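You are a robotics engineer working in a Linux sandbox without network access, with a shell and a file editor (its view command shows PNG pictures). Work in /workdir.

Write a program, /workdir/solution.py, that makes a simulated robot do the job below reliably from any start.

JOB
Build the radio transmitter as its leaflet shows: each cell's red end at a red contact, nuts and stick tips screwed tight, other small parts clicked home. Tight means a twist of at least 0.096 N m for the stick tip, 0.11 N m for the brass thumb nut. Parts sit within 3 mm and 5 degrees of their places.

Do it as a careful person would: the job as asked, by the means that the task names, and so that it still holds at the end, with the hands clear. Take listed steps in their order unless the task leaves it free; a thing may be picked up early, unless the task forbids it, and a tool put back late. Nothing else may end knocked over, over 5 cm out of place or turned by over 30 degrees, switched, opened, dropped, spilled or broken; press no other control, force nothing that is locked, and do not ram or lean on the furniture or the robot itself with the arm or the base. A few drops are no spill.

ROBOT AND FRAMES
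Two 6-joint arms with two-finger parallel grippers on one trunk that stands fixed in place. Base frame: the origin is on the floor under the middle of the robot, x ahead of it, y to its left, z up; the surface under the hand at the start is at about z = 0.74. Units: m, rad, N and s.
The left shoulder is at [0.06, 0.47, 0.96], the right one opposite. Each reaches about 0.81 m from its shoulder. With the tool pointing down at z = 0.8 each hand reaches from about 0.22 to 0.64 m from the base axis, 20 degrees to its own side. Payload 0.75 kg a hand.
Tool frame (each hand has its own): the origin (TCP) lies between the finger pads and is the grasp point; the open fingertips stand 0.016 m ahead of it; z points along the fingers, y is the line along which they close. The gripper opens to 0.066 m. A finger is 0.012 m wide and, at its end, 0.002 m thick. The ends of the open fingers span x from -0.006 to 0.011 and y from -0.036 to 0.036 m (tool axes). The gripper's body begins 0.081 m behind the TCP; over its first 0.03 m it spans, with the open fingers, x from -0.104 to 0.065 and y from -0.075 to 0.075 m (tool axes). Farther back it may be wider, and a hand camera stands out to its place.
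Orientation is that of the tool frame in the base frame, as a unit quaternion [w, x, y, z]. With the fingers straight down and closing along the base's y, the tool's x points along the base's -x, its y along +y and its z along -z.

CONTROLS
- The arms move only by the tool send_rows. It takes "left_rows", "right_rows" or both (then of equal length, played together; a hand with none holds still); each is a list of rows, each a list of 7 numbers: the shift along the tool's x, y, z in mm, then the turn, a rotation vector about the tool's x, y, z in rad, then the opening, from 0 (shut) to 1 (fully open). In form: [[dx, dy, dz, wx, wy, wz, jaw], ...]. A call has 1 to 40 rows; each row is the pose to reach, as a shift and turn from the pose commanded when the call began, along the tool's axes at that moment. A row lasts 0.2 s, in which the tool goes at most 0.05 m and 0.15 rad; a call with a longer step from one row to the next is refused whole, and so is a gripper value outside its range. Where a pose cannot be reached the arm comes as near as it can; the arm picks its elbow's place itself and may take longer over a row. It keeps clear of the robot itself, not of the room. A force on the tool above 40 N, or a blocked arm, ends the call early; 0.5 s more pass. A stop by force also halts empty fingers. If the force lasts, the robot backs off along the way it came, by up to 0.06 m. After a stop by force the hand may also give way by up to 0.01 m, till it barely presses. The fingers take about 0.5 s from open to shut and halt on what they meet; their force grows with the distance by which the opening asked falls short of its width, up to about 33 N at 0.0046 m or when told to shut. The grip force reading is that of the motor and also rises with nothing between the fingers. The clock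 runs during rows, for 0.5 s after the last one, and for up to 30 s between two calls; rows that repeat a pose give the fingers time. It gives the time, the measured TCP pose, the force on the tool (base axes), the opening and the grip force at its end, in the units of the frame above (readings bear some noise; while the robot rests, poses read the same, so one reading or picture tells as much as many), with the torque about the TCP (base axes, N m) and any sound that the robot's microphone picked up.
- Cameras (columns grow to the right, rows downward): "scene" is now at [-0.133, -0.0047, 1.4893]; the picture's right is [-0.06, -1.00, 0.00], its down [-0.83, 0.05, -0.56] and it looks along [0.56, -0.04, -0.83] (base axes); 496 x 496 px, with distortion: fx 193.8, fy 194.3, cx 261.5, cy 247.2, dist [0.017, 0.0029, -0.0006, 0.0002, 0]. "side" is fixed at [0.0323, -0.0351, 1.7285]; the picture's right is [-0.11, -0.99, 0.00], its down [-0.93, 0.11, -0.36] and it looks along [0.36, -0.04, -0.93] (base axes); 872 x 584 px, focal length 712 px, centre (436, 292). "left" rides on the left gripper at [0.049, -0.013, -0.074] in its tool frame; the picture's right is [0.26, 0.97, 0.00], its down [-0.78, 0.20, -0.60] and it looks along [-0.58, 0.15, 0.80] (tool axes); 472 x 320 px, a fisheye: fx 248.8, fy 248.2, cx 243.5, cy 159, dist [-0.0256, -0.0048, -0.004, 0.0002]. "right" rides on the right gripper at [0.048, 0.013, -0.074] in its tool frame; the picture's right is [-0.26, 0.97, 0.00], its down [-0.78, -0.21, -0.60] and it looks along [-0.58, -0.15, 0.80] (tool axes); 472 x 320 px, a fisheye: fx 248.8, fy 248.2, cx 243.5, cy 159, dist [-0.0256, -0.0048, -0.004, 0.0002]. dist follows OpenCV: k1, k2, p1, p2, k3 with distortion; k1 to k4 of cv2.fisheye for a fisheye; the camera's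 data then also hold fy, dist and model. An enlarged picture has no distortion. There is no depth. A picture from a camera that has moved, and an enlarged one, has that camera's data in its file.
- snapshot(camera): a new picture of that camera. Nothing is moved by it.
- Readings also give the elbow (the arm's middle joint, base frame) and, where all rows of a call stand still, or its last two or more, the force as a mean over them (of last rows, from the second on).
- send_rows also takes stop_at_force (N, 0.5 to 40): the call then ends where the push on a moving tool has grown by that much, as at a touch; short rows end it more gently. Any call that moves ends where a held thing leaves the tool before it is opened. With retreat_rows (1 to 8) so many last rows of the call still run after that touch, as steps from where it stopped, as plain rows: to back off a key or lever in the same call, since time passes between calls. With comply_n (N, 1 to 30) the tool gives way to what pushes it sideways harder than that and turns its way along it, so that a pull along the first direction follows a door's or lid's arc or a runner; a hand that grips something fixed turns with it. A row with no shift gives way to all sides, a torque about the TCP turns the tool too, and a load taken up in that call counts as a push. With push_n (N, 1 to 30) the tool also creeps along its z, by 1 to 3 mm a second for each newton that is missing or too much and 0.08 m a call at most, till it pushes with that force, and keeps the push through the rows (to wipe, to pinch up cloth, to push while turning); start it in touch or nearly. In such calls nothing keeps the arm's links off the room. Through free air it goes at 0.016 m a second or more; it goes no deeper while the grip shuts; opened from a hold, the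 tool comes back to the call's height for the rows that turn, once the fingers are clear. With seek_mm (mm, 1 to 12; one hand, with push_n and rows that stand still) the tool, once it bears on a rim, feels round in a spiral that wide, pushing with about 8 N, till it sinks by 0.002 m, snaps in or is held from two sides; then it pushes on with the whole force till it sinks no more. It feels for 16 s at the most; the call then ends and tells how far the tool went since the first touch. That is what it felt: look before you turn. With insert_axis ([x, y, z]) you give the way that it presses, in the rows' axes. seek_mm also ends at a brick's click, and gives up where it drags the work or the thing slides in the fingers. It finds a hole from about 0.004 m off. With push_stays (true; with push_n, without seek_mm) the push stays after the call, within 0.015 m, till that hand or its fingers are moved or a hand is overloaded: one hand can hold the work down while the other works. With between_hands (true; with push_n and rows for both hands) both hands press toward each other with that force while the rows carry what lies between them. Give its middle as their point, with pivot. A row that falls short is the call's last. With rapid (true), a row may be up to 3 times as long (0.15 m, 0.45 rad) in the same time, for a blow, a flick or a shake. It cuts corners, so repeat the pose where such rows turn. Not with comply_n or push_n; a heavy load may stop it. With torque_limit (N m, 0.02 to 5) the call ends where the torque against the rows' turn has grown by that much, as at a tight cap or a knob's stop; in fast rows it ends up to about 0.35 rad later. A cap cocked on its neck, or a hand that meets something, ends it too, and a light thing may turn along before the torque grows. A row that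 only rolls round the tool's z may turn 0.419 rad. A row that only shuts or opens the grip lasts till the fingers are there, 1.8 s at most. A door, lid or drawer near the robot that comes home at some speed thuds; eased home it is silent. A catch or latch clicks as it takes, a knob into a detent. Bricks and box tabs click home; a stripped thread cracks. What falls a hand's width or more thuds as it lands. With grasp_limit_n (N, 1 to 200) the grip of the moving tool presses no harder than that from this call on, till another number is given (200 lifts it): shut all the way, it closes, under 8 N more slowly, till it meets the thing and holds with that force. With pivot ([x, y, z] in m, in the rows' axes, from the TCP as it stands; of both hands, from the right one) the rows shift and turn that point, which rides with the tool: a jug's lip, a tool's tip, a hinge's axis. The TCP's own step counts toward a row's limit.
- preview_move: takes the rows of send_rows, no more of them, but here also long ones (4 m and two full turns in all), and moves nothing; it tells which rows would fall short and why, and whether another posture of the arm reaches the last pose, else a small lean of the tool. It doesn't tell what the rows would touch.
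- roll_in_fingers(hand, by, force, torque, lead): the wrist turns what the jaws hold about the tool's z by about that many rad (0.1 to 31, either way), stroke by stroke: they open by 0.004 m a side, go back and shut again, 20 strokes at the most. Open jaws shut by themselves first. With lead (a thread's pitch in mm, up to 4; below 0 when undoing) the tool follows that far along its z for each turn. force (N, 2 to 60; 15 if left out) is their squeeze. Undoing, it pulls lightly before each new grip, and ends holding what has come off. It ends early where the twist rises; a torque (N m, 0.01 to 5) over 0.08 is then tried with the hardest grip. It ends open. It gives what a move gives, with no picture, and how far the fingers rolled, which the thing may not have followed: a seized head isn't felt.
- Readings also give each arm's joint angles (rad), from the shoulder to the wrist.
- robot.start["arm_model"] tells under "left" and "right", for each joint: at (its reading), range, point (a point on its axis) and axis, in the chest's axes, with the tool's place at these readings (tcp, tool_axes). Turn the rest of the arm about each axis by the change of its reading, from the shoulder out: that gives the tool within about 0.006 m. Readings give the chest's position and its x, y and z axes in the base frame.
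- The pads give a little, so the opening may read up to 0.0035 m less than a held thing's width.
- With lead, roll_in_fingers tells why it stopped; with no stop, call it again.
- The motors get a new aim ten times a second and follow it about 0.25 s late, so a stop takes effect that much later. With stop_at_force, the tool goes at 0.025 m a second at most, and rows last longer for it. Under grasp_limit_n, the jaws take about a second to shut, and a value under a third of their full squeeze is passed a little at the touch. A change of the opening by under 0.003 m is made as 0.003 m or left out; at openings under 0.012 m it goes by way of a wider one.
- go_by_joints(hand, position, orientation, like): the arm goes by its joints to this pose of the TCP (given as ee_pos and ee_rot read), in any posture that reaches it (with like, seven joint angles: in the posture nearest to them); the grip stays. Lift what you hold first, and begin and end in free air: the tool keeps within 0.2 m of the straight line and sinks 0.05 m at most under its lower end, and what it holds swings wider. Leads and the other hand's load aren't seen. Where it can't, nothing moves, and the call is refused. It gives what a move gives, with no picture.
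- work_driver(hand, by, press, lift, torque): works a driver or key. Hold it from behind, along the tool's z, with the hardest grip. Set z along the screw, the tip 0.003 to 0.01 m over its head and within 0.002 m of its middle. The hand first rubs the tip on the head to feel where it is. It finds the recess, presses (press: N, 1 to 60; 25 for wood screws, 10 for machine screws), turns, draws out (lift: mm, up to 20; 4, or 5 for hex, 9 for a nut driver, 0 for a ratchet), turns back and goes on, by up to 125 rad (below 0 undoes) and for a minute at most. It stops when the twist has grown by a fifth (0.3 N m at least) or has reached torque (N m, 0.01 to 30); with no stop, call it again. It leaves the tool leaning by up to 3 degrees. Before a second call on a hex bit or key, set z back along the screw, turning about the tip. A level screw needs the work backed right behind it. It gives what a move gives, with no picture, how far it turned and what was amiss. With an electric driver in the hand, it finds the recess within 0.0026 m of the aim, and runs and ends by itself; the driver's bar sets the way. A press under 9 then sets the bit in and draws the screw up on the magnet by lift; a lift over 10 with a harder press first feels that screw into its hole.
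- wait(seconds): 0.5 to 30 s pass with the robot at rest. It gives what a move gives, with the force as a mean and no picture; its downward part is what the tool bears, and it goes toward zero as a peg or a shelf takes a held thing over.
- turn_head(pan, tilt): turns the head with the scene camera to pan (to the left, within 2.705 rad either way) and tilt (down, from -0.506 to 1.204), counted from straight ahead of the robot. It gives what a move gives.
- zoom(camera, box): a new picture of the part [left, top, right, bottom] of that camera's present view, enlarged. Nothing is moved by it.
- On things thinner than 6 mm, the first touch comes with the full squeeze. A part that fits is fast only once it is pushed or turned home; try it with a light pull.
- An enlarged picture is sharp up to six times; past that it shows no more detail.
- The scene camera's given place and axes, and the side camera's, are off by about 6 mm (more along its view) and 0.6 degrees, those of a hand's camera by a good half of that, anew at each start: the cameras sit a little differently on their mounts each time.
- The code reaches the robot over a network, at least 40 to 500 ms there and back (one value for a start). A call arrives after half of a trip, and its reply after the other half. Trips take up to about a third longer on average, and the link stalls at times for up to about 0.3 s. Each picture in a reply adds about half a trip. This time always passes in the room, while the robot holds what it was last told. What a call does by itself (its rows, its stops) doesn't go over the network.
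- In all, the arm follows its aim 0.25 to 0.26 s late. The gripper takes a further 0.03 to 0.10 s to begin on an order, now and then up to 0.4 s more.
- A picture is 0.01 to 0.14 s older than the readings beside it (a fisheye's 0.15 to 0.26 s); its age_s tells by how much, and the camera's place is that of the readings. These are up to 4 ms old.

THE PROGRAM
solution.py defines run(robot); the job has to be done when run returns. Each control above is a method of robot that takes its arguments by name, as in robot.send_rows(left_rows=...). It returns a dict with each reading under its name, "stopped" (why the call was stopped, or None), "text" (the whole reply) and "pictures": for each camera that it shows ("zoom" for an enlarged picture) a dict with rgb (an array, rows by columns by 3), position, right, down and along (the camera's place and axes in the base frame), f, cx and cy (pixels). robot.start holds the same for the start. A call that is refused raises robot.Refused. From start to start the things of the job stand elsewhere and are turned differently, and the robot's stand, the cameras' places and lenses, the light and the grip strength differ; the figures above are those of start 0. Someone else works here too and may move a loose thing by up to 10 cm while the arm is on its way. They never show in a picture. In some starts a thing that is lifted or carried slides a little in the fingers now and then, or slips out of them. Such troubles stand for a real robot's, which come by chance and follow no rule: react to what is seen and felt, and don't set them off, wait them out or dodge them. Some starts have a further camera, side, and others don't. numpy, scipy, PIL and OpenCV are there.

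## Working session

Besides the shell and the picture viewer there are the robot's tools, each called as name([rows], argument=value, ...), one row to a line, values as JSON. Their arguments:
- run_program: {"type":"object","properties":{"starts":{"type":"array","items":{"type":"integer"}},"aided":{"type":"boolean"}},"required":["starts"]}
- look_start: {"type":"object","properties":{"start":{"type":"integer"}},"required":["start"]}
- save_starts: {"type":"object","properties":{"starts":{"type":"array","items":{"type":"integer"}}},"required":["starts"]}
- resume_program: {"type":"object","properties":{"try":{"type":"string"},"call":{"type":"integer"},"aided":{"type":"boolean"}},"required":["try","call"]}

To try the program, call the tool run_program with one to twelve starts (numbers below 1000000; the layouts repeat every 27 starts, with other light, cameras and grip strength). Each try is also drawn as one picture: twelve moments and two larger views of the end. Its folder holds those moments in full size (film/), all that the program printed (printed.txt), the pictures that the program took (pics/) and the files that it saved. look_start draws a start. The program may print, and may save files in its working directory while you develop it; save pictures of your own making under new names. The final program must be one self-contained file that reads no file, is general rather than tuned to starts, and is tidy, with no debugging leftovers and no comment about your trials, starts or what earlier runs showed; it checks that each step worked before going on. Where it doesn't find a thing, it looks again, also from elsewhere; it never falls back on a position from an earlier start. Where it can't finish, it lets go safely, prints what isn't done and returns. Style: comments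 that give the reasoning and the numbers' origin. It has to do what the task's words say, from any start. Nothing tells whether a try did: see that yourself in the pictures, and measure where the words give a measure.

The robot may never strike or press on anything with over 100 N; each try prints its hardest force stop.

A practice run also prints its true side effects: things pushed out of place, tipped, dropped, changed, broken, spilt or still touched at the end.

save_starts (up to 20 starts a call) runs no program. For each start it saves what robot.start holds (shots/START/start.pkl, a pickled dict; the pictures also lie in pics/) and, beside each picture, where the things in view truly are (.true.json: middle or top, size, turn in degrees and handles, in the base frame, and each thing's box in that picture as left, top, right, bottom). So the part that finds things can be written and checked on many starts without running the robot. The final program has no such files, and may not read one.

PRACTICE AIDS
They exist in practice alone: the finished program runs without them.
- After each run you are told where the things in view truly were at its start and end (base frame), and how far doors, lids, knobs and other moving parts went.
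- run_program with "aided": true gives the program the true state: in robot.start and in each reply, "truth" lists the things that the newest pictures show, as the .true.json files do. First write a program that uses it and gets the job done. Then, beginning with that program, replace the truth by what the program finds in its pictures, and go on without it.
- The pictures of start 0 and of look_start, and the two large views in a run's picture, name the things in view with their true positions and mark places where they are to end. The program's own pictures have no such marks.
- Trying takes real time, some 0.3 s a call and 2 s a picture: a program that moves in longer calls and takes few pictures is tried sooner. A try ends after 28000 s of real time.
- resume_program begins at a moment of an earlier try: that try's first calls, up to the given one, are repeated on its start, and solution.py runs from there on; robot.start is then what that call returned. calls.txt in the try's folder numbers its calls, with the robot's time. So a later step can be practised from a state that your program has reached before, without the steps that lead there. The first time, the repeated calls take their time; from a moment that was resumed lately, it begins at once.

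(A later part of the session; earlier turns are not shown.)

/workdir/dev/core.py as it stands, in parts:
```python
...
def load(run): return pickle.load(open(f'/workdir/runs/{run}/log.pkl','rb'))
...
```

```bash
cd /workdir; cat src/20_vision.py src/30_kinematics.py
```

```text
# ----------------------------------------------------------------------------------------------
# Seeing: draw the shapes as a camera would see them, then move them till their edges lie on the
# picture's edges.
# ----------------------------------------------------------------------------------------------

class View:
    """An undistorted picture and the camera's pose T (x right, y down, z along its sight)."""

    def __init__(self, rgb, f, cx, cy, T):
        self.rgb, self.f, self.centre, self.T = rgb, f, np.array([cx, cy]), T
        self.size = rgb.shape[1::-1]
        self.smooth = cv2.GaussianBlur(rgb.astype(np.float32), (0, 0), 0.7)

    def project(self, points):
        c = apply(inv(self.T), points)
        return self.f * c[..., :2] / np.maximum(c[..., 2:], 1e-3) + self.centre

    def ray(self, pixel):
        return self.T[:3, :3] @ unit(np.r_[(np.asarray(pixel) - self.centre) / self.f, 1])

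    def on_level(self, pixel, z):
        d = self.ray(pixel)
        return self.T[:3, 3] + d * (z - self.T[2, 3]) / d[2]

    def inside(self, pixels, margin=0):
        return np.all((pixels >= margin) & (pixels <= np.array(self.size) - 1 - margin), axis=-1)


def tone(rgb):
    """Brightness on a scale where a step is a ratio, so edges of black plastic count as well."""
    return np.log(np.asarray(rgb, np.float32) + 25)


def clip_near(points, near=4.0):
    kept = []
    for a, b in zip(points, np.roll(points, -1, 0)):
        if a[2] >= near:
            kept.append(a)
        if (a[2] >= near) != (b[2] >= near):
            kept.append(a + (b - a) * (near - a[2]) / (b[2] - a[2]))
    return np.array(kept)


class Drawing:
    """What a view would show of things [(mesh, pose)]: colour, 1 / depth and whose each pixel is."""

    def __init__(self, view, things, over=None):
        W, H = view.size
        if over is None:
            self.rgb = np.full((H, W, 3), TABLE_WHITE, np.float32)
            self.nearness = np.zeros((H, W), np.float32)
        else:
            self.rgb, self.nearness = over.rgb.copy(), over.nearness.copy()
        self.owner = np.full((H, W), -1, np.int16)
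        self.paint = np.zeros((H, W, 3), np.float32)
        xs = ((np.arange(W) - view.centre[0]) / view.f).astype(np.float32)
        ys = ((np.arange(H) - view.centre[1]) / view.f).astype(np.float32)
        for number, (mesh, T) in enumerate(things):
            M = inv(view.T) @ T
            normals = mesh.normals @ M[:3, :3].T
            levels = mesh.levels + normals @ M[:3, 3]
            points = apply(M, mesh.points)
            pixels = view.f * points[:, :2] / np.maximum(points[:, 2:], 4.0) + view.centre
            starts = mesh.first[:-1]
            low, high = np.minimum.reduceat(pixels, starts), np.maximum.reduceat(pixels, starts)
            cut = np.minimum.reduceat(points[:, 2], starts) < 4.0
            shown = (levels < -1e-6) & (np.maximum.reduceat(points[:, 2], starts) > 4.0)
            shown &= cut | np.all((high >= 0) & (low < view.size), 1)
            # The room is lit from above: upright faces come out about half as bright as level ones.
            shade = 0.58 + 0.42 * np.clip(mesh.normals @ T[2, :3], -0.3, 1)
            for k in np.flatnonzero(shown):
                corners = pixels[mesh.first[k]:mesh.first[k + 1]]
                if cut[k]:
                    clipped = clip_near(points[mesh.first[k]:mesh.first[k + 1]])
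                    corners = view.f * clipped[:, :2] / clipped[:, 2:] + view.centre
                x0, y0 = np.maximum(corners.min(0), 0).astype(int)
                x1, y1 = np.minimum(corners.max(0) + 2, view.size).astype(int)
                if x1 <= x0 or y1 <= y0:
                    continue
                mask = np.zeros((y1 - y0, x1 - x0), np.uint8)
                cv2.fillConvexPoly(mask, np.round((corners - (x0, y0)) * 16).astype(np.int32), 1, shift=4)
                a, b, c = (normals[k] / levels[k]).astype(np.float32)
                near = np.minimum((a * xs[x0:x1] + c)[None] + (b * ys[y0:y1])[:, None],
                                  1 / max(points[mesh.first[k]:mesh.first[k + 1], 2].min(), 4.0))
                box = np.s_[y0:y1, x0:x1]
                mask = (mask > 0) & (near > self.nearness[box])
                np.copyto(self.nearness[box], near, where=mask)
                self.rgb[box][mask] = mesh.colours[k] * shade[k]
                self.owner[box][mask] = number


def sample(image, pixels):
    pixels = pixels.astype(np.float32)
    return cv2.remap(image, pixels[..., 0], pixels[..., 1], cv2.INTER_LINEAR, borderMode=cv2.BORDER_REPLICATE)


class Edges:
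    """Points on the visible edges of a mesh, each with the picture's profile across its edge."""

    def __init__(self, view, mesh, T, drawing, reach, most=700):
        eye = apply(inv(T), view.T[:3, 3])
        facing = (mesh.normals @ eye > mesh.levels)[mesh.sides]
        which = np.flatnonzero(np.where(mesh.smooth, facing.sum(1) == 1, facing.any(1)))
        depth = apply(inv(view.T) @ T, mesh.ends[which])[..., 2]
        which = which[depth.min(1) > 8]
        ends = view.project(apply(T, mesh.ends[which]))
        length = np.minimum(np.linalg.norm(ends[:, 1] - ends[:, 0], axis=1), 1500)
        # One point every 4 px along all the edges laid end to end.
        total = np.cumsum(length)
        at = np.arange(2.0, total[-1] if len(total) else 0, 4.0)
        k = np.searchsorted(total, at)
        share = 1 - (total[k] - at) / length[k]
        local = mesh.ends[which[k], 0] * (1 - share[:, None]) + mesh.ends[which[k], 1] * share[:, None]
        world = apply(T, local)
        pixels = view.project(world)
        along = (ends[k, 1] - ends[k, 0]) / np.linalg.norm(ends[k, 1] - ends[k, 0], axis=1)[:, None]
        across = along[:, ::-1] * [1, -1]
        keep = view.inside(pixels, 4)
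        self.count = 0
        if keep.sum() < 3:
            return
        edge, share, local, world, pixels, along, across = (
            v[keep] for v in (which[k], share, local, world, pixels, along, across))
        depth = apply(inv(view.T), world)[:, 2]
        # An edge shows where nothing stands before it and the drawing's colour changes across it.
        both = pixels[:, None] + np.array([-1.6, 1.6])[:, None] * across[:, None]
        column, row = np.round(both).astype(int).transpose(2, 0, 1)
        behind = 1 / np.maximum(drawing.nearness[row, column], 1e-9)
        step = np.diff(tone(drawing.rgb[row, column]), axis=1)[:, 0]
        contrast = np.linalg.norm(step, axis=1)
        slack = 1.0 + 5 * depth / view.f
        keep = (behind.min(1) > depth - 2.5 * slack) & (contrast > 0.12) & (drawing.owner[row, column] >= 0).any(1)
        keep &= behind.max(1) > depth - 0.5 * slack
        keep = np.flatnonzero(keep)
        keep = keep[np.linspace(0, len(keep) - 1, min(len(keep), most)).astype(int)]
        self.count = len(keep)
        if not self.count:
            return
        self.view, self.edge, self.share, self.local = view, edge[keep], share[keep], local[keep]
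        self.pixels, self.across, self.reach = pixels[keep], across[keep], reach
        self.contrast = contrast[keep]
        offsets = np.arange(-reach - 1, reach + 2)[:, None] * self.across[:, None] + self.pixels[:, None]
        profile = sum(sample(view.smooth, offsets + s * along[keep][:, None]) for s in (-1.3, 0, 1.3)) / 3
        slope = (profile[:, 2:] - profile[:, :-2]) / 2
        # Only a step of the expected sense counts; a fair one scores about 1, however strong.
        sense = step[keep] / self.contrast[:, None]
        self.rise = np.einsum('ntc,nc->nt', slope, sense)
        ratio = np.einsum('ntc,nc->nt', slope / (profile[:, 1:-1] + 25), sense)
        self.score = np.tanh(np.maximum(ratio, 0) / (0.03 + 0.09 * self.contrast[:, None]))

    def offsets(self, T):
        """How far the points have moved across their edges at pose T, and the rate per nudge."""
        view, world = self.view, apply(T, self.local)
        c = apply(inv(view.T), world)
        moved = np.sum((view.project(world) - self.pixels) * self.across, 1)
        rate = np.c_[self.across, -np.sum(self.across * c[:, :2], 1) / c[:, 2]] * (view.f / c[:, 2:])
        rate = rate @ view.T[:3, :3].T
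        return moved, np.c_[rate, np.cross(world - T[:3, 3], rate)]

    def nearest_step(self, moved, width):
        """For each point the likeliest step within about width px of where it is, and its score."""
        rise, t = self.rise, np.arange(-self.reach + 1, self.reach)
        peak = (rise[:, 1:-1] >= rise[:, :-2]) & (rise[:, 1:-1] > rise[:, 2:])
        merit = peak * self.score[:, 1:-1] * np.exp(-0.5 * ((t - moved[:, None]) / width) ** 2)
        k, rows = merit.argmax(1), np.arange(self.count)
        a, b, c = rise[rows, k], rise[rows, k + 1], rise[rows, k + 2]
        fine = np.clip(0.5 * (a - c) / np.minimum(a - 2 * b + c, -1e-6), -0.5, 0.5)
        return t[k] + fine, self.score[rows, k + 1] * (merit[rows, k] > 0.01)


def search(edge_sets, T, cov, rng):
    """The nudge, of those that cov allows, that puts the most edge points on steps in the pictures."""
    rates = np.vstack([e.offsets(T)[1] for e in edge_sets])
    scores = np.vstack([e.score for e in edge_sets])
    some = np.linspace(0, len(rates) - 1, min(len(rates), 260)).astype(int)
    rates, scores, reach = rates[some], scores[some], edge_sets[0].reach
    root = np.linalg.cholesky(cov + 1e-12 * np.eye(6))
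    rates = (rates @ root).astype(np.float32)
    rows = np.arange(len(rates)) * (2 * reach + 1)
    # Steps in the search shrink fastest along the directions that move the picture most.
    gains, axes = np.linalg.eigh(rates.T @ rates / len(rates))
    gains = np.sqrt(np.maximum(gains, 1e-9))
    crowd = rng.normal(size=(1500, 6)) * 1.1
    crowd[0] = 0
    for blur in (5.0, 3.5, 2.4, 1.6, 1.1, 0.8):
        if blur > 0.45 * reach:
            continue
        half = int(2.5 * blur) + 1
        bell = np.exp(-0.5 * (np.arange(-half, half + 1) / blur) ** 2)
        padded = np.pad(scores, ((0, 0), (half, half)))
        table = np.max([w * padded[:, i:i + 2 * reach + 1] for i, w in enumerate(bell)], axis=0)
        table[:, [0, -1]] = 0
        for _ in range(2):
            at = np.clip(np.round(crowd.astype(np.float32) @ rates.T).astype(np.int32) + reach, 0, 2 * reach)
            merit = table.ravel()[at + rows].mean(1) - 0.004 * np.sum(crowd ** 2, 1)
            best = crowd[np.argsort(-merit)[:40]]
            steps = rng.normal(size=(40, 14, 6)) * np.minimum(0.6 * blur / gains, 0.6) @ axes.T
            crowd = np.vstack([best, (best[:, None] + steps).reshape(-1, 6)])
    return root @ crowd[0]


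@dataclass
class Fit:
    T: np.ndarray
    cov: np.ndarray
    match: float        # share of the edge points that lie on a step in the picture
    count: int


def align(views, mesh, T, cov, backdrops=None, rounds=2, seek=True):
    """The mesh's pose that fits the views, starting from T with covariance cov.

    backdrops holds, for each view, a Drawing of everything else, which may hide parts of the mesh.
    """
    backdrops = backdrops or [None] * len(views)
    start, prior, rng = T, np.linalg.inv(cov + 1e-12 * np.eye(6)), np.random.default_rng(0)
    fit = Fit(T, cov, 0.0, 0)

    def edges(reach):
        found = [Edges(v, mesh, T, Drawing(v, [(mesh, T)], b), reach) for v, b in zip(views, backdrops)]
        return [e for e in found if e.count]

    if seek:
        sets = edges(2)
        if not sets:
            return fit
        rates = np.vstack([e.offsets(T)[1] for e in sets])
        doubt = np.sqrt(np.percentile(np.sum(rates @ cov * rates, 1), 80))
        T = nudged(T, search(edges(int(np.clip(3 * doubt, 6, 60))), T, cov, rng))
    for turn in range(rounds):
        sets = edges(7)
        count = sum(e.count for e in sets)
        if count < 8:
            return fit
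        for width in (2.5, 1.8, 1.3, 1.0) if turn == 0 else (1.5, 1.0, 0.8, 0.8):
            information, pull, hits = np.zeros((6, 6)), np.zeros(6), 0.0
            for e in sets:
                moved, rate = e.offsets(T)
                found, score = e.nearest_step(moved, width)
                weight = score / (1 + ((found - moved) / (0.7 * width)) ** 2) ** 2
                # Neighbouring points err together (blur, bevels), so each counts as 1.5 px of noise.
                information += rate.T * weight @ rate / 1.5 ** 2
                pull += rate.T @ (weight * (found - moved)) / 1.5 ** 2
                hits += np.sum((score > 0.35) & (np.abs(found - moved) < 1.3))
            after = np.linalg.inv(information + prior)
            T = nudged(T, after @ (pull + prior @ gap(T, start)))
        fit = Fit(T, after, hits / count, count)
    return fit
# ----------------------------------------------------------------------------------------------
# The arm's geometry (robot.start["arm_model"], turned back to all joints at zero), in the frame
# of its shoulder: a turret, two pitch joints, then roll, pitch and roll about one wrist point.
# ----------------------------------------------------------------------------------------------

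SHOULDERS = {'left': np.array([60.0, 470, 960]), 'right': np.array([60.0, -470, 960])}
JOINT_SIGNS = {'left': np.array([-1, 1, 1, -1, 1, -1]), 'right': np.ones(6)}
UPPER_ARM, FOREARM, HAND = np.array([59.6, 0, 300]), 300.0, 199.8
UPPER_LENGTH, UPPER_LEAN = np.linalg.norm(UPPER_ARM), np.arctan2(UPPER_ARM[0], UPPER_ARM[2])
JOINT_LOW = np.array([-3.054, -1.815, 0.035, -3.054, -1.833, -3.054])
JOINT_HIGH = np.array([3.054, 1.222, 3.107, 3.054, 2.199, 3.054])


def about_y(a):
    c, s = np.cos(a), np.sin(a)
    return np.array([[c, 0, s], [0, 1, 0], [-s, 0, c]])


def about_z(a):
    c, s = np.cos(a), np.sin(a)
    return np.array([[c, -s, 0], [s, c, 0], [0, 0, 1]])


def linkage(q):
    """The tool's pose, and a point on each joint's axis and its direction."""
    turret = about_z(q[0])
    upper = turret @ about_y(q[1])
    fore = upper @ about_y(q[2])
    rolled = fore @ about_z(q[3])
    tool = rolled @ about_y(q[4]) @ about_z(q[5])
    elbow = upper @ UPPER_ARM
    wrist = elbow + FOREARM * fore[:, 2]
    points = np.array([np.zeros(3), np.zeros(3), elbow, wrist, wrist, wrist])
    axes = np.array([EZ, turret[:, 1], turret[:, 1], fore[:, 2], rolled[:, 1], tool[:, 2]])
    return pose(wrist + HAND * tool[:, 2], tool), points, axes


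def forward(q):
    return linkage(q)[0]


def jacobian(q):
    """The nudge of the tool per radian of each joint (columns)."""
    T, points, axes = linkage(q)
    return np.vstack([np.cross(axes, T[:3, 3] - points).T, axes.T])


def inverse(T):
    """Joint angles (elbow up, wrist bent down) for a tool pose; the arm is straight if it is too far."""
    wrist = T[:3, 3] - HAND * T[:3, 2]
    bend = np.arccos(np.clip((wrist @ wrist - UPPER_LENGTH ** 2 - FOREARM ** 2)
                             / (2 * UPPER_LENGTH * FOREARM), -1, 1))
    turret = np.arctan2(wrist[1], wrist[0])
    shoulder = (np.arctan2(np.hypot(wrist[0], wrist[1]), wrist[2]) - UPPER_LEAN
                - np.arctan2(FOREARM * np.sin(bend), UPPER_LENGTH + FOREARM * np.cos(bend)))
    elbow = bend + UPPER_LEAN
    R = (about_z(turret) @ about_y(shoulder + elbow)).T @ T[:3, :3]
    return np.array([turret, shoulder, elbow, np.arctan2(R[1, 2], R[0, 2]),
                     np.arccos(np.clip(R[2, 2], -1, 1)), np.arctan2(R[2, 1], -R[2, 0])])
```

```bash
cd /workdir; cat src/40_hand.py dev/models.py
```

```text
# ----------------------------------------------------------------------------------------------
# One arm with its gripper and camera. All poses here are true poses in the bench frame.
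# ----------------------------------------------------------------------------------------------

# The hand cameras' nominal places in the tool frame, from the robot's description.
MOUNTS = {side: pose([48.64, s * 12.88, -74.1],
                     np.c_[[-s * 0.2561, 0.9666, 0], [-0.7756, -s * 0.2056, -0.5967], [-0.5769, -s * 0.1527, 0.8024]])
          for side, s in (('left', -1), ('right', 1))}
JAW_OPEN = 66.0


def orthonormal(R):
    u, _, v = np.linalg.svd(R)
    return u @ v


def camera_pose(picture):
    return pose(1000 * np.array(picture['position']),
                orthonormal(np.c_[picture['right'], picture['down'], picture['along']]))


def view_of(picture, T):
    # The pictures count pixels from the corner of the first one, numpy from its middle.
    return View(picture['rgb'], picture['f'], picture['cx'] - 0.5, picture['cy'] - 0.5, T)


def weight_torques(q):
    """Rough torque (N m) of the arm's own weight on each joint; only its trend with posture matters."""
    T, points, axes = linkage(q)
    masses = ((1.2, points[2] / 2, 1), (1.0, (points[2] + points[4]) / 2, 2), (0.5, points[4], 3),
              (0.9, T[:3, 3] - 110 * T[:3, 2], 5))
    moments = np.array([sum(m * (c - points[j]) for m, c, last in masses if last >= j) for j in range(6)])
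    return -9.81e-3 * (moments[:, 1] * axes[:, 0] - moments[:, 0] * axes[:, 1])


class Calibration:
    """Where an arm and its camera truly are for given joint readings, learnt from its own pictures.

    The unknowns x: an offset for each joint (0-5), how far shoulder, elbow and wrist bend under the
    arm's weight (6-8), a nudge of the shoulder (9-14) and one of the camera on its mount (15-20).
    """

    def __init__(self, side, shoulder):
        self.shoulder, self.nominal_mount = shoulder, MOUNTS[side]
        self.doubt = np.r_[np.array([2, 1.5, 1.5, 3, 3, 3]) * DEG, np.array([0.1, 0.2, 0.3]) * DEG,
                           [8, 8, 4], np.array([0.1, 0.1, 0.5]) * DEG, [4, 4, 4], np.full(3, 0.4 * DEG)]
        self.x, self.cov = np.zeros(21), np.diag(self.doubt ** 2)
        self.sightings, self.mount_sighting = [], None

    @property
    def base(self):
        return nudged(self.shoulder, self.x[9:15])

    @property
    def mount(self):
        return nudged(self.nominal_mount, self.x[15:21])

    def bends(self, q):
        """The joints' true angles minus their readings, per unit of x[:9]."""
        return np.c_[np.eye(6), np.diag(weight_torques(q))[:, [1, 2, 4]]]

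    def tool(self, q):
        return self.base @ forward(q + self.bends(q) @ self.x[:9])

    def joints(self, T):
        """The readings at which the tool is truly at T."""
        q = inverse(inv(self.base) @ T)
        return q - self.bends(q) @ self.x[:9]

    def camera(self, q, bends):
        """The camera's pose and its nudge per unit of each unknown."""
        base = self.base
        T, points, axes = linkage(q + bends @ self.x[:9])
        T, points, axes = base @ T, apply(base, points), axes @ base[:3, :3].T
        eye = T @ self.mount
        rate = np.zeros((6, 21))
        rate[:, :9] = np.vstack([np.cross(axes, eye[:3, 3] - points).T, axes.T]) @ bends
        rate[:, 9:15] = np.eye(6)
        rate[:3, 12:15] = -skew(eye[:3, 3] - base[:3, 3])
        rate[:, 15:] = np.kron(np.eye(2), T[:3, :3])
        return eye, rate

    def camera_doubt(self, q):
        rate = self.camera(q, self.bends(q))[1]
        return rate @ self.cov @ rate.T + spread(0.6, 0.15)

    def learn(self, q=None, eye=None, cov=None):
        """Take in a measured camera pose; the first ones, spread over many postures, are always kept."""
        if q is not None:
            # The readings themselves scatter by about 0.35 mm and 0.06 degrees.
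            self.sightings.append((q, self.bends(q), eye, np.linalg.inv(cov + spread(0.35, 0.06))))
            del self.sightings[12:-40]
        for _ in range(3 if len(self.sightings) < 8 else 1):
            information = np.diag(self.doubt ** -2.0)
            pull = -information @ self.x
            for joints, bends, seen, weight in self.sightings:
                expected, rate = self.camera(joints, bends)
                miss = gap(expected, seen)
                weight = weight / (1 + miss @ weight @ miss / 30)
                information += rate.T @ weight @ rate
                pull += rate.T @ weight @ miss
            if self.mount_sighting is not None:
                seen, weight = self.mount_sighting
                information[15:, 15:] += weight
                pull[15:] += weight @ gap(self.mount, seen)
            self.cov = np.linalg.inv(information)
            self.x = self.x + self.cov @ pull


class Hand:
    def __init__(self, robot, side, bench):
        self.robot, self.side = robot, side
        self.lens = robot.start['pictures'][side]
        self.model = Calibration(side, inv(bench) @ pose(SHOULDERS[side]))
        self.read(robot.start)
        self.aim = self.q.copy()            # the joint angles last commanded, as far as known
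        self.opening = self.width

    # ---- readings ----

    def read(self, reply):
        side = self.side
        coarse = np.delete(reply[side + '_joint angles'], 2) * JOINT_SIGNS[side]
        w, x, y, z = reply[side + '_ee_rot']
        told = pose(1000 * np.array(reply[side + '_ee_pos']) - SHOULDERS[side],
                    Rotation.from_quat([x, y, z, w]).as_matrix())
        # Joint and tool readings are rounded differently; together they are finer than either.
        weight = np.r_[np.full(3, 1 / 0.2), np.full(3, 1 / 0.0008)]
        self.q = coarse + np.linalg.lstsq(np.vstack([jacobian(coarse) * weight[:, None], np.eye(6) / 0.0006]),
                                          np.r_[gap(forward(coarse), told) * weight, np.zeros(6)], rcond=None)[0]
        self.width = 1000 * reply[side + '_gripper_width']
        self.force = np.array(reply.get(side + '_mean force', reply[side + '_contact_force']))
        self.torque = np.array(reply[side + '_ft_torque'])
        self.reply = reply

    def call(self, name, **arguments):
        reply = getattr(self.robot, name)(**arguments)
        self.read(reply)
        return reply

    @property
    def T(self):
        return self.model.tool(self.q)

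    # ---- moving ----

    def play(self, aims, openings=None, **options):
        """Send one row for each of these joint aims."""
        openings = [self.opening] * len(aims) if openings is None else openings
        reply = None
        while aims:
            rows, origin = [], inv(forward(self.aim))
            for q, opening in zip(aims[:40], openings):
                M = origin @ forward(q)
                turn = rotvec(M[:3, :3])
                if rows and np.linalg.norm(turn) > 2.0:
                    break
                rows.append([float(v) for v in (*M[:3, 3], *turn, np.clip(opening / JAW_OPEN, 0, 1))])
            reply = self.call('send_rows', **{self.side + '_rows': rows}, **options)
            self.aim, self.opening = aims[len(rows) - 1], openings[len(rows) - 1]
            aims, openings = aims[len(rows):], openings[len(rows):]
            if reply['stopped']:
                self.aim = self.q - self.droop(self.q)
                break
        return reply

    @staticmethod
    def droop(q):
        """How far the joints come to rest past their aim, for the weight of the arm."""
        return np.array([0, 0.018, 0.003, 0, 0.003, 0])

    def steps_to(self, aim, start=None, pace=1.0):
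        """Joint aims along the straight line to aim, each within a row's limits (50 mm, 0.15 rad)."""
        start = self.aim if start is None else start
        n = 1
        while True:
            aims = [start + (aim - start) * k / n for k in range(n + 1)]
            poses = [forward(q) for q in aims]
            gaps = np.array([gap(a, b) for a, b in zip(poses, poses[1:])])
            need = max(np.linalg.norm(gaps[:, :3], axis=1).max() / 40, np.linalg.norm(gaps[:, 3:], axis=1).max() / 0.13,
                       np.abs(aim - start).max() / n / 0.15) / pace
            if need <= 1:
                return aims[1:]
            n = max(n + 1, int(n * need))

    def jump(self, T):
        """Go to T by the joints; this also makes the commanded pose known again."""
        q = self.model.joints(T)
        q = q - self.droop(q)
        goal = forward(q)
        x, y, z, w = Rotation.from_matrix(goal[:3, :3]).as_quat()
        self.call('go_by_joints', hand=self.side, position=[float(v) for v in (goal[:3, 3] + SHOULDERS[self.side]) / 1000],
                  orientation=[float(v) for v in (w, x, y, z)],
                  like=[float(v) for v in np.insert(q * JOINT_SIGNS[self.side], 2, 0)])
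        self.aim = q

    def rest(self, rows=1):
        return self.play([self.aim] * rows)

    def set_jaws(self, opening, rows=2, **options):
        return self.play([self.aim] * rows, [opening] * rows, **options)

    # ---- looking ----

    def look(self, point, span):
        """An enlarged picture about span mm wide around a point; the camera is placed as the model has it."""
        lens = self.lens
        ray = apply(inv(self.T @ self.model.mount), point)
        off_axis = np.arctan2(np.hypot(*ray[:2]), ray[2])
        radius = off_axis * (1 + sum(k * off_axis ** (2 * i + 2) for i, k in enumerate(lens['dist'])))
        middle = np.array([lens['cx'], lens['cy']]) + lens['f'] * radius * unit(ray[:2])
        size = np.array(lens['rgb'].shape[1::-1])
        half = np.clip(lens['f'] * np.arctan(span / 2 / np.linalg.norm(ray)), size[0] / 12, size[1] / 2)
        middle = np.clip(middle, half, size - half)
        picture = self.robot.zoom(camera=self.side,
                                  box=[float(v) for v in (*(middle - half), *(middle + half))])['pictures']['zoom']
        # The joints creep a little after a move, which the picture's own reading tells.
        told = shifted(camera_pose(picture), -SHOULDERS[self.side]) @ inv(MOUNTS[self.side])
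        weight = np.r_[np.full(3, 1 / 0.3), np.full(3, 1 / 0.0008)]
        self.q = self.q + np.linalg.lstsq(np.vstack([jacobian(self.q) * weight[:, None], np.eye(6) / 0.001]),
                                          np.r_[gap(forward(self.q), told) * weight, np.zeros(6)], rcond=None)[0]
        return view_of(picture, self.T @ self.model.mount)


def place_camera(view, mesh, cov, backdrop=None, seek=True):
    """Correct the view's camera pose (with covariance cov) by fixed things; gives the fit and the new covariance."""
    # Moving the camera one way is moving the things the other way, about the bench's origin.
    carry = np.eye(6)
    carry[:3, 3:] = skew(view.T[:3, 3])
    fit = align([view], mesh, np.eye(4), carry @ cov @ carry.T, [backdrop], seek=seek)
    back = np.linalg.inv(carry)
    return Fit(inv(fit.T) @ view.T, back @ fit.cov @ back.T, fit.match, fit.count)
TABLE_WHITE=(190,195,195)
GREY=(112,128,148); BLACK=(52,54,62); GREEN=(45,125,75); RED=(190,40,40); SILVER=(170,175,185); BRASS=(150,120,45)
CASE_P=dict(px=132,py=190,pz=4,rim_x=121.,rim_y=179.,rim_w=2,rim_z=9,sx=6.5,sy=52,s_in=47.5,s_w=2,s_z=11,rx=43,r_inx=25,r_iny=37,r_w=2,r_z=9.5,
 dx=-11,d_inx=7.5,d_iny=31,d_w=2,d_z=19,d_in_z=12,pcb_x=15.5,pcb_dx=85,pcb_dy=46,pcb_z=4.3,pot_x=51,pot_y=48,pot_r=4.5,pot_z=33,pot_gr=6,pot_gz=39,pot_cr=3.2,pot_cz=42,pot_sr=2.9,pot_top=51,
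 st_x=6,st_y=84.5,st_r=4,st_z=38,st_tr=2.2,st_top=48,cx=-44.5,cy=41,c_in=67,c_w=2.5,c_dx=18,c_z=21,bed_dx=14,bed_z=6,clip_x=10.5,clip_w=2,clip_y=25,clip_dy=8,clip_z=16)
def case_pieces(P):
    P=type('P',(),P)
    o=[block(0,0,P.px,P.py,0,P.pz,BLACK), block(P.pcb_x,0,P.pcb_dx,P.pcb_dy,P.pz,P.pcb_z,GREEN)]
    o+=fence(0,0,P.rim_x,P.rim_y,P.rim_w,P.pz,P.rim_z,BLACK)
    o+=fence(P.rx,0,P.r_inx,P.r_iny,P.r_w,P.pcb_z,P.r_z,BLACK)
    o+=fence(P.dx,0,P.d_inx,P.d_iny,P.d_w,P.pcb_z,P.d_z,BLACK)+[block(P.dx,0,P.d_inx,P.d_iny,P.pcb_z,P.d_in_z,(30,31,36))]
    for s in (1,-1):
        o+=fence(P.sx,s*P.sy,P.s_in,P.s_in,P.s_w,P.pz,P.s_z,BLACK)
        at=(P.pot_x,s*P.pot_y)
        o+=[rod(P.pot_r,P.pz,P.pot_z,BLACK,at),rod(P.pot_gr,P.pot_z,P.pot_gz,GREEN,at),rod(P.pot_sr,P.pot_gz,P.pot_top,SILVER,at)]
        at=(P.st_x,s*P.st_y)
        o+=[rod(P.st_r,P.pz,P.st_z,BRASS,at,sides=6,phase=np.pi/6*1),rod(P.st_tr,P.st_z,P.st_top,SILVER,at)]
        y=s*P.cy
        o+=[block(P.cx,y,P.bed_dx,P.c_in,P.pz,P.bed_z,BLACK),block(P.cx,y-(P.c_in+P.c_w)/2,P.c_dx,P.c_w,P.pz,P.c_z,RED),block(P.cx,y+(P.c_in+P.c_w)/2,P.c_dx,P.c_w,P.pz,P.c_z,BLACK)]
        o+=[block(P.cx+a*P.clip_x,y+b*P.clip_y,P.clip_w,P.clip_dy,P.pz,P.clip_z,BLACK) for a in (1,-1) for b in (1,-1)]
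    return o
BOARD=Mesh([block(-30,0,340,600,-7,0,(140,105,60),GREY)])
def finger_pieces(w):
    o=[]
    for s in (1,-1):
        def rect(x0,x1,t,z):
            y0,y1=sorted((s*w/2,s*(w/2+t))); return ring([[x0,y0],[x1,y0],[x1,y1],[x0,y1]],z)
        o.append(Piece(rect(-25,28,24,-45),rect(-6,11,2.5,16),(40,40,42)))
    return o
CASE_P.update(px=131.89, pz=5.46, rim_x=120.62, rim_y=179.06, rim_w=2.17, rim_z=10.71, sx=6.07, sy=52.15, s_in=47.17, s_w=2.09, s_z=11.58, rx=42.41, r_inx=25.20, r_iny=37.04, r_w=2.14, r_z=11.73, dx=-11.96, d_inx=7, d_iny=31, d_w=2, d_z=21.74, d_in_z=14, pcb_x=15.30, pcb_dx=84.77, pcb_dy=46.28, pcb_z=5.61, pot_x=51.08, pot_y=48.13, pot_r=4.84, pot_z=30, pot_gr=6.57, pot_gz=36, pot_sr=2.34, pot_top=50.74, st_x=6.06, st_y=84.41, st_r=4.31, st_z=36.77, st_tr=1.9, st_top=48.76, cx=-44.01, cy=41.12, c_in=66.37, c_w=2.88, c_dx=17.52, c_z=21.32, bed_dx=13.98, bed_z=8.42, clip_x=10.95, clip_w=2.16, clip_y=25.14, clip_dy=7.38, clip_z=17.37)
```

```bash
cd /workdir; cat dev/core.py; cat solution.py
```

```text
import sys; sys.path.insert(0,'/workdir/dev'); sys.path.insert(0,'/workdir')
import numpy as np, cv2, pickle, time
from dataclasses import dataclass
from scipy.spatial.transform import Rotation
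from mont import mont
np.set_printoptions(precision=2,suppress=True,linewidth=200)
for f in ['src/10_geometry.py','src/20_vision.py','src/30_kinematics.py','src/40_hand.py','dev/models.py']: exec(compile(open('/workdir/'+f).read(),f,'exec'))
def load(run): return pickle.load(open(f'/workdir/runs/{run}/log.pkl','rb'))
def pic(l): return list(l['r']['pictures'].values())[0]
def q2R(q): return Rotation.from_quat([q[1],q[2],q[3],q[0]]).as_matrix()
def orth(R):
    u,s,v=np.linalg.svd(R); return u@v
def mkview(p,origin=(0,0,0),half=0.0):
    return View(p['rgb'],p['f'],p['cx']-half,p['cy']-half,pose(np.array(p['position'])*1000-origin,orth(np.c_[p['right'],p['down'],p['along']])))
def toolpose(r,h,origin=(0,0,0)): return pose(np.array(r[h+'_ee_pos'])*1000-origin,q2R(r[h+'_ee_rot']))
def overlay(v,things,back=None,scale=2,gamma=0.65,crop=None):
    im=(255*(v.rgb[...,::-1]/255.)**gamma).astype(np.uint8)
    im=cv2.resize(im,None,fx=scale,fy=scale,interpolation=cv2.INTER_CUBIC)
    for i,(m,T) in enumerate(things):
        b=Drawing(v,[t for j,t in enumerate(things) if j!=i],back)
        e=Edges(v,m,T,Drawing(v,[(m,T)],b),7,3000)
        if not e.count: continue
        f,s=e.nearest_step(np.zeros(e.count),1.5)
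        for p,ff,ss in zip(e.pixels,f,s):
            q=np.round((p+0.5)*scale-0.5).astype(int)
            im[q[1]:q[1]+2,q[0]:q[0]+2]=(0,255,0) if ss>0.35 and abs(ff)<1.3 else (0,0,255)
    return im
def refine(builder,P,groups,fixed=(),iters=4,widths=(2.5,1.8,1.3,1.0,1.0,1.0),sig=1.0,verbose=True):
    """groups: list of dict(views,T,cov,backs). Returns refined P; T's are updated."""
    names=[k for k in P if k not in fixed]; P=dict(P); P0=dict(P)
    for g in groups: g.setdefault('T0',g['T'])
    for it in range(iters):
        M=Mesh(builder(P)); dE=np.array([(Mesh(builder({**P,k:P[k]+0.01})).ends-M.ends)/0.01 for k in names])
        n=len(names); A=np.eye(n)/sig**2*0.2; b=np.array([P0[k]-P[k] for k in names])/sig**2*0.2; keep=[]; hits=0;cnt=0; ss=0
        w0=widths[min(it,len(widths)-1)]
        for g in groups:
            T=g['T']; pr=np.linalg.inv(g['cov']+1e-12*np.eye(6)); H=pr.copy(); r=pr@gap(T,g['T0']); B=np.zeros((6,n))
            for v,bk in zip(g['views'],g['backs']):
                e=Edges(v,M,T,Drawing(v,[(M,T)],bk),int(max(7,3*w0)),2000)
                if not e.count: continue
                mv,J=e.offsets(T); f,s=e.nearest_step(mv,w0); w=s/(1+(f/(0.7*w0))**2)**2/1.5**2
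                dl=dE[:,e.edge,0]*(1-e.share[:,None])+dE[:,e.edge,1]*e.share[:,None]
                Jp=np.einsum('knc,nc->nk',dl@T[:3,:3].T,J[:,:3])
                H+=J.T*w@J; r+=J.T@(w*f); B+=J.T*w@Jp; A+=Jp.T*w@Jp; b+=Jp.T@(w*f)
                ok=(s>0.35)&(abs(f)<1.3); hits+=ok.sum(); cnt+=e.count; ss+=(f[ok]**2).sum()
            Hi=np.linalg.inv(H); A-=B.T@Hi@B; b-=B.T@Hi@r; keep.append((Hi,r,B))
        d=np.linalg.solve(A,b)*1.0; sd=np.sqrt(np.diag(np.linalg.inv(A)))
        for k,x in zip(names,d): P[k]+=x
        for g,(Hi,r,B) in zip(groups,keep): g['T']=nudged(g['T'],Hi@(r-B@d))
        if verbose: print(it,'match %.3f rms %.3f maxstep %.2f'%(hits/cnt,np.sqrt(ss/hits),abs(d).max()))
    print(', '.join('%s=%.2f%s'%(k,P[k],'' if s<0.1 else '(%.1f)'%s) for k,s in zip(names,sd)))
    return P
JI=[0,1,3,4,5,6]
def chain(am,q):
    """returns joint points, axes (6) and tool pose in base frame (mm)"""
    T=np.eye(4); P=[];A=[]
    for j,qq in zip(JI,q):
        p=np.array(am['point'][j])*1000+[0,0,960]; a=unit(am['axis'][j])
        P.append(apply(T,p)); A.append(T[:3,:3]@a)
        T=T@about(p,rot(a*(qq-am['at'][j])))
    return np.array(P),np.array(A),T@pose(np.array(am['tcp'])*1000+[0,0,960],orth(np.array(am['tool_axes']).T))
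def fuse(r,h):
    q=np.array(r[h+'_joint angles'])[JI]*JOINT_SIGNS[h]
    g=gap(forward(q),toolpose(r,h,SHOULDERS[h])); w=np.r_[np.ones(3)/0.2,np.ones(3)/0.0008]
    A=np.vstack([jacobian(q)*w[:,None],np.eye(6)/0.0006])
    return q+np.linalg.lstsq(A,np.r_[g*w,np.zeros(6)],rcond=None)[0]
def plot(series,w=470,h=260,title='',lines=True):
    im=np.full((h,w,3),255,np.uint8); X=np.concatenate([s[0] for s in series]);Y=np.concatenate([s[1] for s in series])
    x0,x1,y0,y1=X.min(),X.max()+1e-9,Y.min(),Y.max()+1e-9
    f=lambda x,y:(int(35+(x-x0)/(x1-x0)*(w-45)),int(h-20-(y-y0)/(y1-y0)*(h-35)))
    for a,b,ax in((x0,x1,0),(y0,y1,1)):
        st=10**np.floor(np.log10((b-a)/2)); st*=2 if (b-a)/st>10 else 1
        for v in np.arange(np.ceil(a/st)*st,b,st):
            cv2.line(im,f(v,y0) if ax==0 else f(x0,v),f(v,y1) if ax==0 else f(x1,v),(220,220,220)); cv2.putText(im,'%g'%round(v,4),(f(v,y0)[0]-8,h-5) if ax==0 else (1,f(x0,v)[1]+3),0,0.35,(0,0,0))
    for s,c in zip(series,[(200,0,0),(0,0,220),(0,150,0),(0,140,220),(160,0,160),(90,90,90)]*3):
        P=[f(x,y) for x,y in zip(*s)]
        for a,b in zip(P,P[1:]):
            if lines: cv2.line(im,a,b,c)
        for a in P: cv2.circle(im,a,2,c,-1)
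    cv2.putText(im,title,(45,12),0,0.45,(0,0,0)); return im
class Spy:
    """robot wrapper that logs"""
    def __init__(s,robot): s.robot=robot; s.start=robot.start; s.Refused=robot.Refused; s.log=[]; s.truth=robot.start.get('truth')
    def __getattr__(s,name):
        def f(**k):
            r=getattr(s.robot,name)(**k); s.log.append(dict(name=name,k=k,r={a:b for a,b in r.items() if a!='pictures'}))
            if r.get('truth'): s.truth=r['truth']
            return r
        return f
def tool_R(yaw,tilt=0,roll=0): return about_z(yaw*DEG)@about_y(-tilt*DEG)@rot([roll*DEG,0,0])@np.diag([-1.,1,-1])
def true_bench(start):
    aer=[t for t in start['truth'] if t['name']=='transmitter aerial'][0]
    return pose(np.round(np.array(aer['centre'])*1000)-[435,-275,794]+[485,-20,748])
def vdump(v): return dict(rgb=v.rgb,f=v.f,cx=v.centre[0],cy=v.centre[1],T=v.T.copy())
def vload(d): return View(d['rgb'],d['f'],d['cx'],d['cy'],d['T'].copy())
def view_pose(hand,target,dist,yaw,tilt,roll=0,lean=0.3):
    R=tool_R(yaw,tilt,roll); M=pose((0,0,0),R)@hand.model.mount
    return pose(target-dist*(M[:3,:3]@unit([0,-lean,1]))-M[:3,3],R)
def okpose(hand,T,zmin=65):
    q=hand.model.joints(T)
    low=apply(T,[[-104,25,-81],[-104,-25,-81],[65,25,-70],[65,-25,-70],[0,75,-81],[0,-75,-81],[0,36,16],[0,-36,16]])
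    return np.all(q>JOINT_LOW+0.1) and np.all(q<JOINT_HIGH-0.1) and q[2]>0.5 and q[4]>0.3 and low[:,2].min()>zmin and low[:,0].max()<140
import sys; sys.path.insert(0,'/workdir/dev')
from core import *
def run(robot):
    robot=Spy(robot); bench=true_bench(robot.start); rng=np.random.default_rng(3)
    H={s:Hand(robot,s,bench) for s in ('left','right')}
    park={'left':pose([-150,440,260],tool_R(0)),'right':pose([-150,-430,260],tool_R(0))}
    for s in H: H[s].jump(park[s])
    T=robot.snapshot(camera='side')['truth']
    CASE=Mesh(case_pieces(CASE_P)); out=[]
    def keep(tag,h,v,**k): out.append(dict(tag=tag,side=h.side,v=vdump(v),q=h.q.copy(),tool=h.T,width=h.width,**k))
    def locate(h,span=230,at=(0,0,15)):
        v=h.look(np.array(at,float),span); F=Mesh(finger_pieces(h.width))
        fit=place_camera(v,CASE,h.model.camera_doubt(h.q),Drawing(v,[(BOARD,np.eye(4)),(F,h.T)]))
        tool=h.T; err=gap(v.T,fit.T); v.T=fit.T
        fit=place_camera(v,CASE,spread(3,1),Drawing(v,[(BOARD,np.eye(4)),(F,v.T@inv(h.model.mount))]),seek=False); v.T=fit.T
        if fit.match>0.55: h.model.learn(h.q,fit.T,fit.cov)
        keep('case',h,v,match=fit.match,err=err); return v
    def goto(h,target,dist,zmin=65,tilts=(-55,30)):
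        for i in range(3000):
            P=view_pose(h,np.array(target,float),dist,rng.uniform(-180,180),rng.uniform(*tilts),rng.uniform(-15,15))
            if okpose(h,P,zmin): break
        else: return False
        h.jump(P); h.rest(2); return True
    for s,h in H.items():
        sg=1 if s=='left' else -1
        for i in range(8):
            goto(h,(0,0,15),rng.uniform(190,240),100); locate(h)
        for at in [(-12,0,15),(42,0,10),(51,sg*48,35),(6,sg*84,35),(-44,sg*41,12),(6,sg*52,10)]:
            for i in range(2):
                if not goto(h,at,150,62): continue
                w=locate(h,170,at); v=h.look(np.array(at,float),70); v.T=w.T; keep('close',h,v,at=at)
        # fingers
        h.jump(pose([-60,sg*170,200],tool_R(-sg*45,0)))
        for w in (66,50,36,24,12):
            h.set_jaws(w,4); keep('fingers',h,h.look(apply(h.T,[0,0,0]),90 if w>40 else 60))
        h.set_jaws(66)
        seen=set()
        items=[(t['name'],np.array(t['centre'])*1000-bench[:3,3],t) for t in T if t['name'] not in('grey project board','transmitter case','folded club t-shirt','dusting brush','flux jar')]
        items+=[('holders',np.array(p,float),None) for p in [(-160,-85,4),(-165,-172,4),(-148,215,4)]]
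        for name,c,t in items:
            if c[1]*sg<0: continue
            for i in range(4):
                if goto(h,c,190 if 'cover' in name else 170,100 if c[1]<-150 or c[1]>190 else 62): keep(name,h,h.look(c,210 if 'cover' in name else 110 if name in('holders','transmitter aerial') else 85 if name in('lithium cell','stick unit') else 55),t=t,c=c)
        h.jump(park[s])
        print(s,h.model.x[:9]/DEG,h.model.x[9:12],h.model.x[15:18])
    pickle.dump(dict(out=out,H={s:h.model.__dict__ for s,h in H.items()}),open('log.pkl','wb'))
    print(np.array([o['err']*np.r_[1,1,1,57,57,57] for o in out if o['tag']=='case'])[8:].std(0))
```

```bash
cd /workdir; cat mont.py; cat > /tmp/a.py <<'E'
import sys; sys.path.insert(0,'/workdir/dev')
from core import *
L=load('012_start1'); out=L['out']
from collections import Counter
print(Counter((o['tag'],o['side']) for o in out))
for o in out:
    if o['tag']=='case': print(o['side'],'%.2f'%o['match'],o['err']*np.r_[1,1,1,57,57,57])
import os; os.makedirs('/tmp/v',exist_ok=True)
for i,o in enumerate(out):
    im=o['v']['rgb'][...,::-1]; im=(255*(im/255.)**0.75).astype(np.uint8).copy(); cv2.putText(im,'%d %s'%(i,o['tag'][-12:]),(5,18),0,0.6,(0,255,255),2); cv2.imwrite('/tmp/v/%03d.png'%i,im)
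print([(i,o['tag'][-10:]) for i,o in enumerate(out) if o['tag']!='case'])
E
python3 /tmp/a.py
```

```text
import sys,cv2,numpy as np
def mont(ims,cols,out,w=None):
    ims=[cv2.imread(i) if isinstance(i,str) else i for i in ims]
    if w: ims=[cv2.resize(i,(w,round(i.shape[0]*w/i.shape[1])),interpolation=cv2.INTER_AREA if i.shape[1]>w else cv2.INTER_CUBIC) for i in ims]
    H=max(i.shape[0] for i in ims);W=max(i.shape[1] for i in ims)
    rows=(len(ims)+cols-1)//cols
    M=np.zeros((H*rows,W*cols,3),np.uint8)
    for k,i in enumerate(ims): M[k//cols*H:k//cols*H+i.shape[0],k%cols*W:k%cols*W+i.shape[1]]=i
    cv2.imwrite(out,M)
if __name__=='__main__':
    mont(sys.argv[4:],int(sys.argv[2]),sys.argv[1],int(sys.argv[3]) or None)
Counter({('case', 'left'): 14, ('case', 'right'): 14, ('close', 'left'): 6, ('close', 'right'): 6, ('fingers', 'left'): 5, ('fingers', 'right'): 5, ('transmitter cover', 'left'): 4, ('lithium cell', 'left'): 4, ('stick unit', 'right'): 4, ('stick tip', 'right'): 4, ('trim knob', 'right'): 4, ('radio module', 'right'): 4, ('transmitter aerial', 'right'): 4, ('holders', 'right'): 4})
left 0.83 [-4.46 -5.78 -3.14  3.46 -2.45  2.64]
left 0.76 [-4.85 -5.99  1.83 -0.28 -0.23  0.13]
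left 0.75 [-0.6  -0.16  0.07  0.01 -0.02 -0.01]
left 0.77 [ 0.63 -0.25 -0.91 -0.   -0.02  0.08]
left 0.84 [ 0.12 -0.27  0.17  0.05  0.03 -0.03]
left 0.84 [ 0.12 -0.23 -0.52 -0.03 -0.05 -0.02]
left 0.81 [ 0.23  0.05  0.12  0.03 -0.04 -0.03]
left 0.80 [-0.31 -0.1  -0.21 -0.03  0.    0.03]
left 0.75 [ 0.06  0.23 -0.31  0.    0.05  0.04]
left 0.73 [ 0.03 -0.26  0.04  0.07  0.05  0.01]
left 0.76 [ 0.31 -0.25 -0.36 -0.02 -0.07 -0.05]
left 0.68 [ 0.04 -0.1   0.32 -0.02  0.03  0.  ]
left 0.71 [0.02 0.2  0.12 0.05 0.01 0.03]
left 0.67 [ 0.17  0.06  0.15 -0.04 -0.08  0.02]
right 0.80 [ 5.98 -0.93  5.98  0.6   3.52 -2.45]
right 0.79 [ 2.42 -7.99 -0.61 -0.23 -0.96  0.07]
right 0.80 [-0.17  0.21  0.62 -0.02 -0.07  0.  ]
right 0.83 [-0.01 -0.39 -0.4   0.06 -0.05 -0.01]
right 0.83 [ 0.07 -0.04  0.44 -0.   -0.04  0.01]
right 0.81 [ 0.32 -0.38 -0.32  0.02  0.05  0.  ]
right 0.81 [ 0.29 -0.19  0.09  0.07  0.07  0.06]
right 0.85 [-0.26 -0.03 -0.03 -0.03 -0.04 -0.02]
right 0.76 [-0.24 -0.1   0.1  -0.03  0.02 -0.01]
right 0.77 [ 0.12  0.08  0.06 -0.   -0.   -0.03]
right 0.66 [ 0.02 -0.12  0.06  0.02 -0.02 -0.03]
right 0.66 [ 0.12  0.06  0.03  0.01  0.02 -0.02]
right 0.79 [ 0.04 -0.23  0.48  0.06  0.02 -0.01]
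right 0.69 [-0.1  -0.14 -0.03 -0.01 -0.03  0.  ]
[(9, 'close'), (11, 'close'), (13, 'close'), (15, 'close'), (17, 'close'), (19, 'close'), (20, 'fingers'), (21, 'fingers'), (22, 'fingers'), (23, 'fingers'), (24, 'fingers'), (25, 'tter cover'), (26, 'tter cover'), (27, 'tter cover'), (28, 'tter cover'), (29, 'thium cell'), (30, 'thium cell'), (31, 'thium cell'), (32, 'thium cell'), (42, 'close'), (44, 'close'), (46, 'close'), (48, 'close'), (50, 'close'), (52, 'close'), (53, 'fingers'), (54, 'fingers'), (55, 'fingers'), (56, 'fingers'), (57, 'fingers'), (58, 'stick unit'), (59, 'stick unit'), (60, 'stick unit'), (61, 'stick unit'), (62, 'stick tip'), (63, 'stick tip'), (64, 'stick tip'), (65, 'stick tip'), (66, 'trim knob'), (67, 'trim knob'), (68, 'trim knob'), (69, 'trim knob'), (70, 'dio module'), (71, 'dio module'), (72, 'dio module'), (73, 'dio module'), (74, 'ter aerial'), (75, 'ter aerial'), (76, 'ter aerial'), (77, 'ter aerial'), (78, 'holders'), (79, 'holders'), (80, 'holders'), (81, 'holders')]
```

View /workdir/start0/pics/000_side.png

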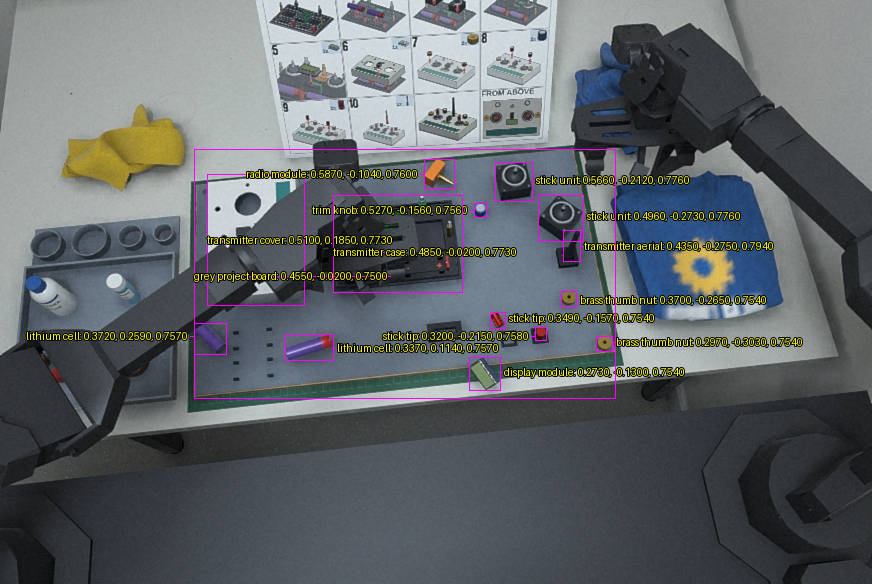

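```bash
cd /tmp/v; python3 /workdir/mont.py /tmp/m1.png 4 400 009.png 011.png 013.png 015.png 017.png 019.png 042.png 044.png 046.png 048.png 050.png 052.png; python3 /workdir/mont.py /tmp/m2.png 4 400 025.png 026.png 027.png 028.png 029.png 030.png 058.png 059.png 060.png 061.png 078.png 079.png;  python3 /workdir/mont.py /tmp/m3.png 4 400 062.png 063.png 064.png 066.png 067.png 068.png 070.png 071.png 072.png 074.png 075.png 080.png
```

```text
(no output)
```

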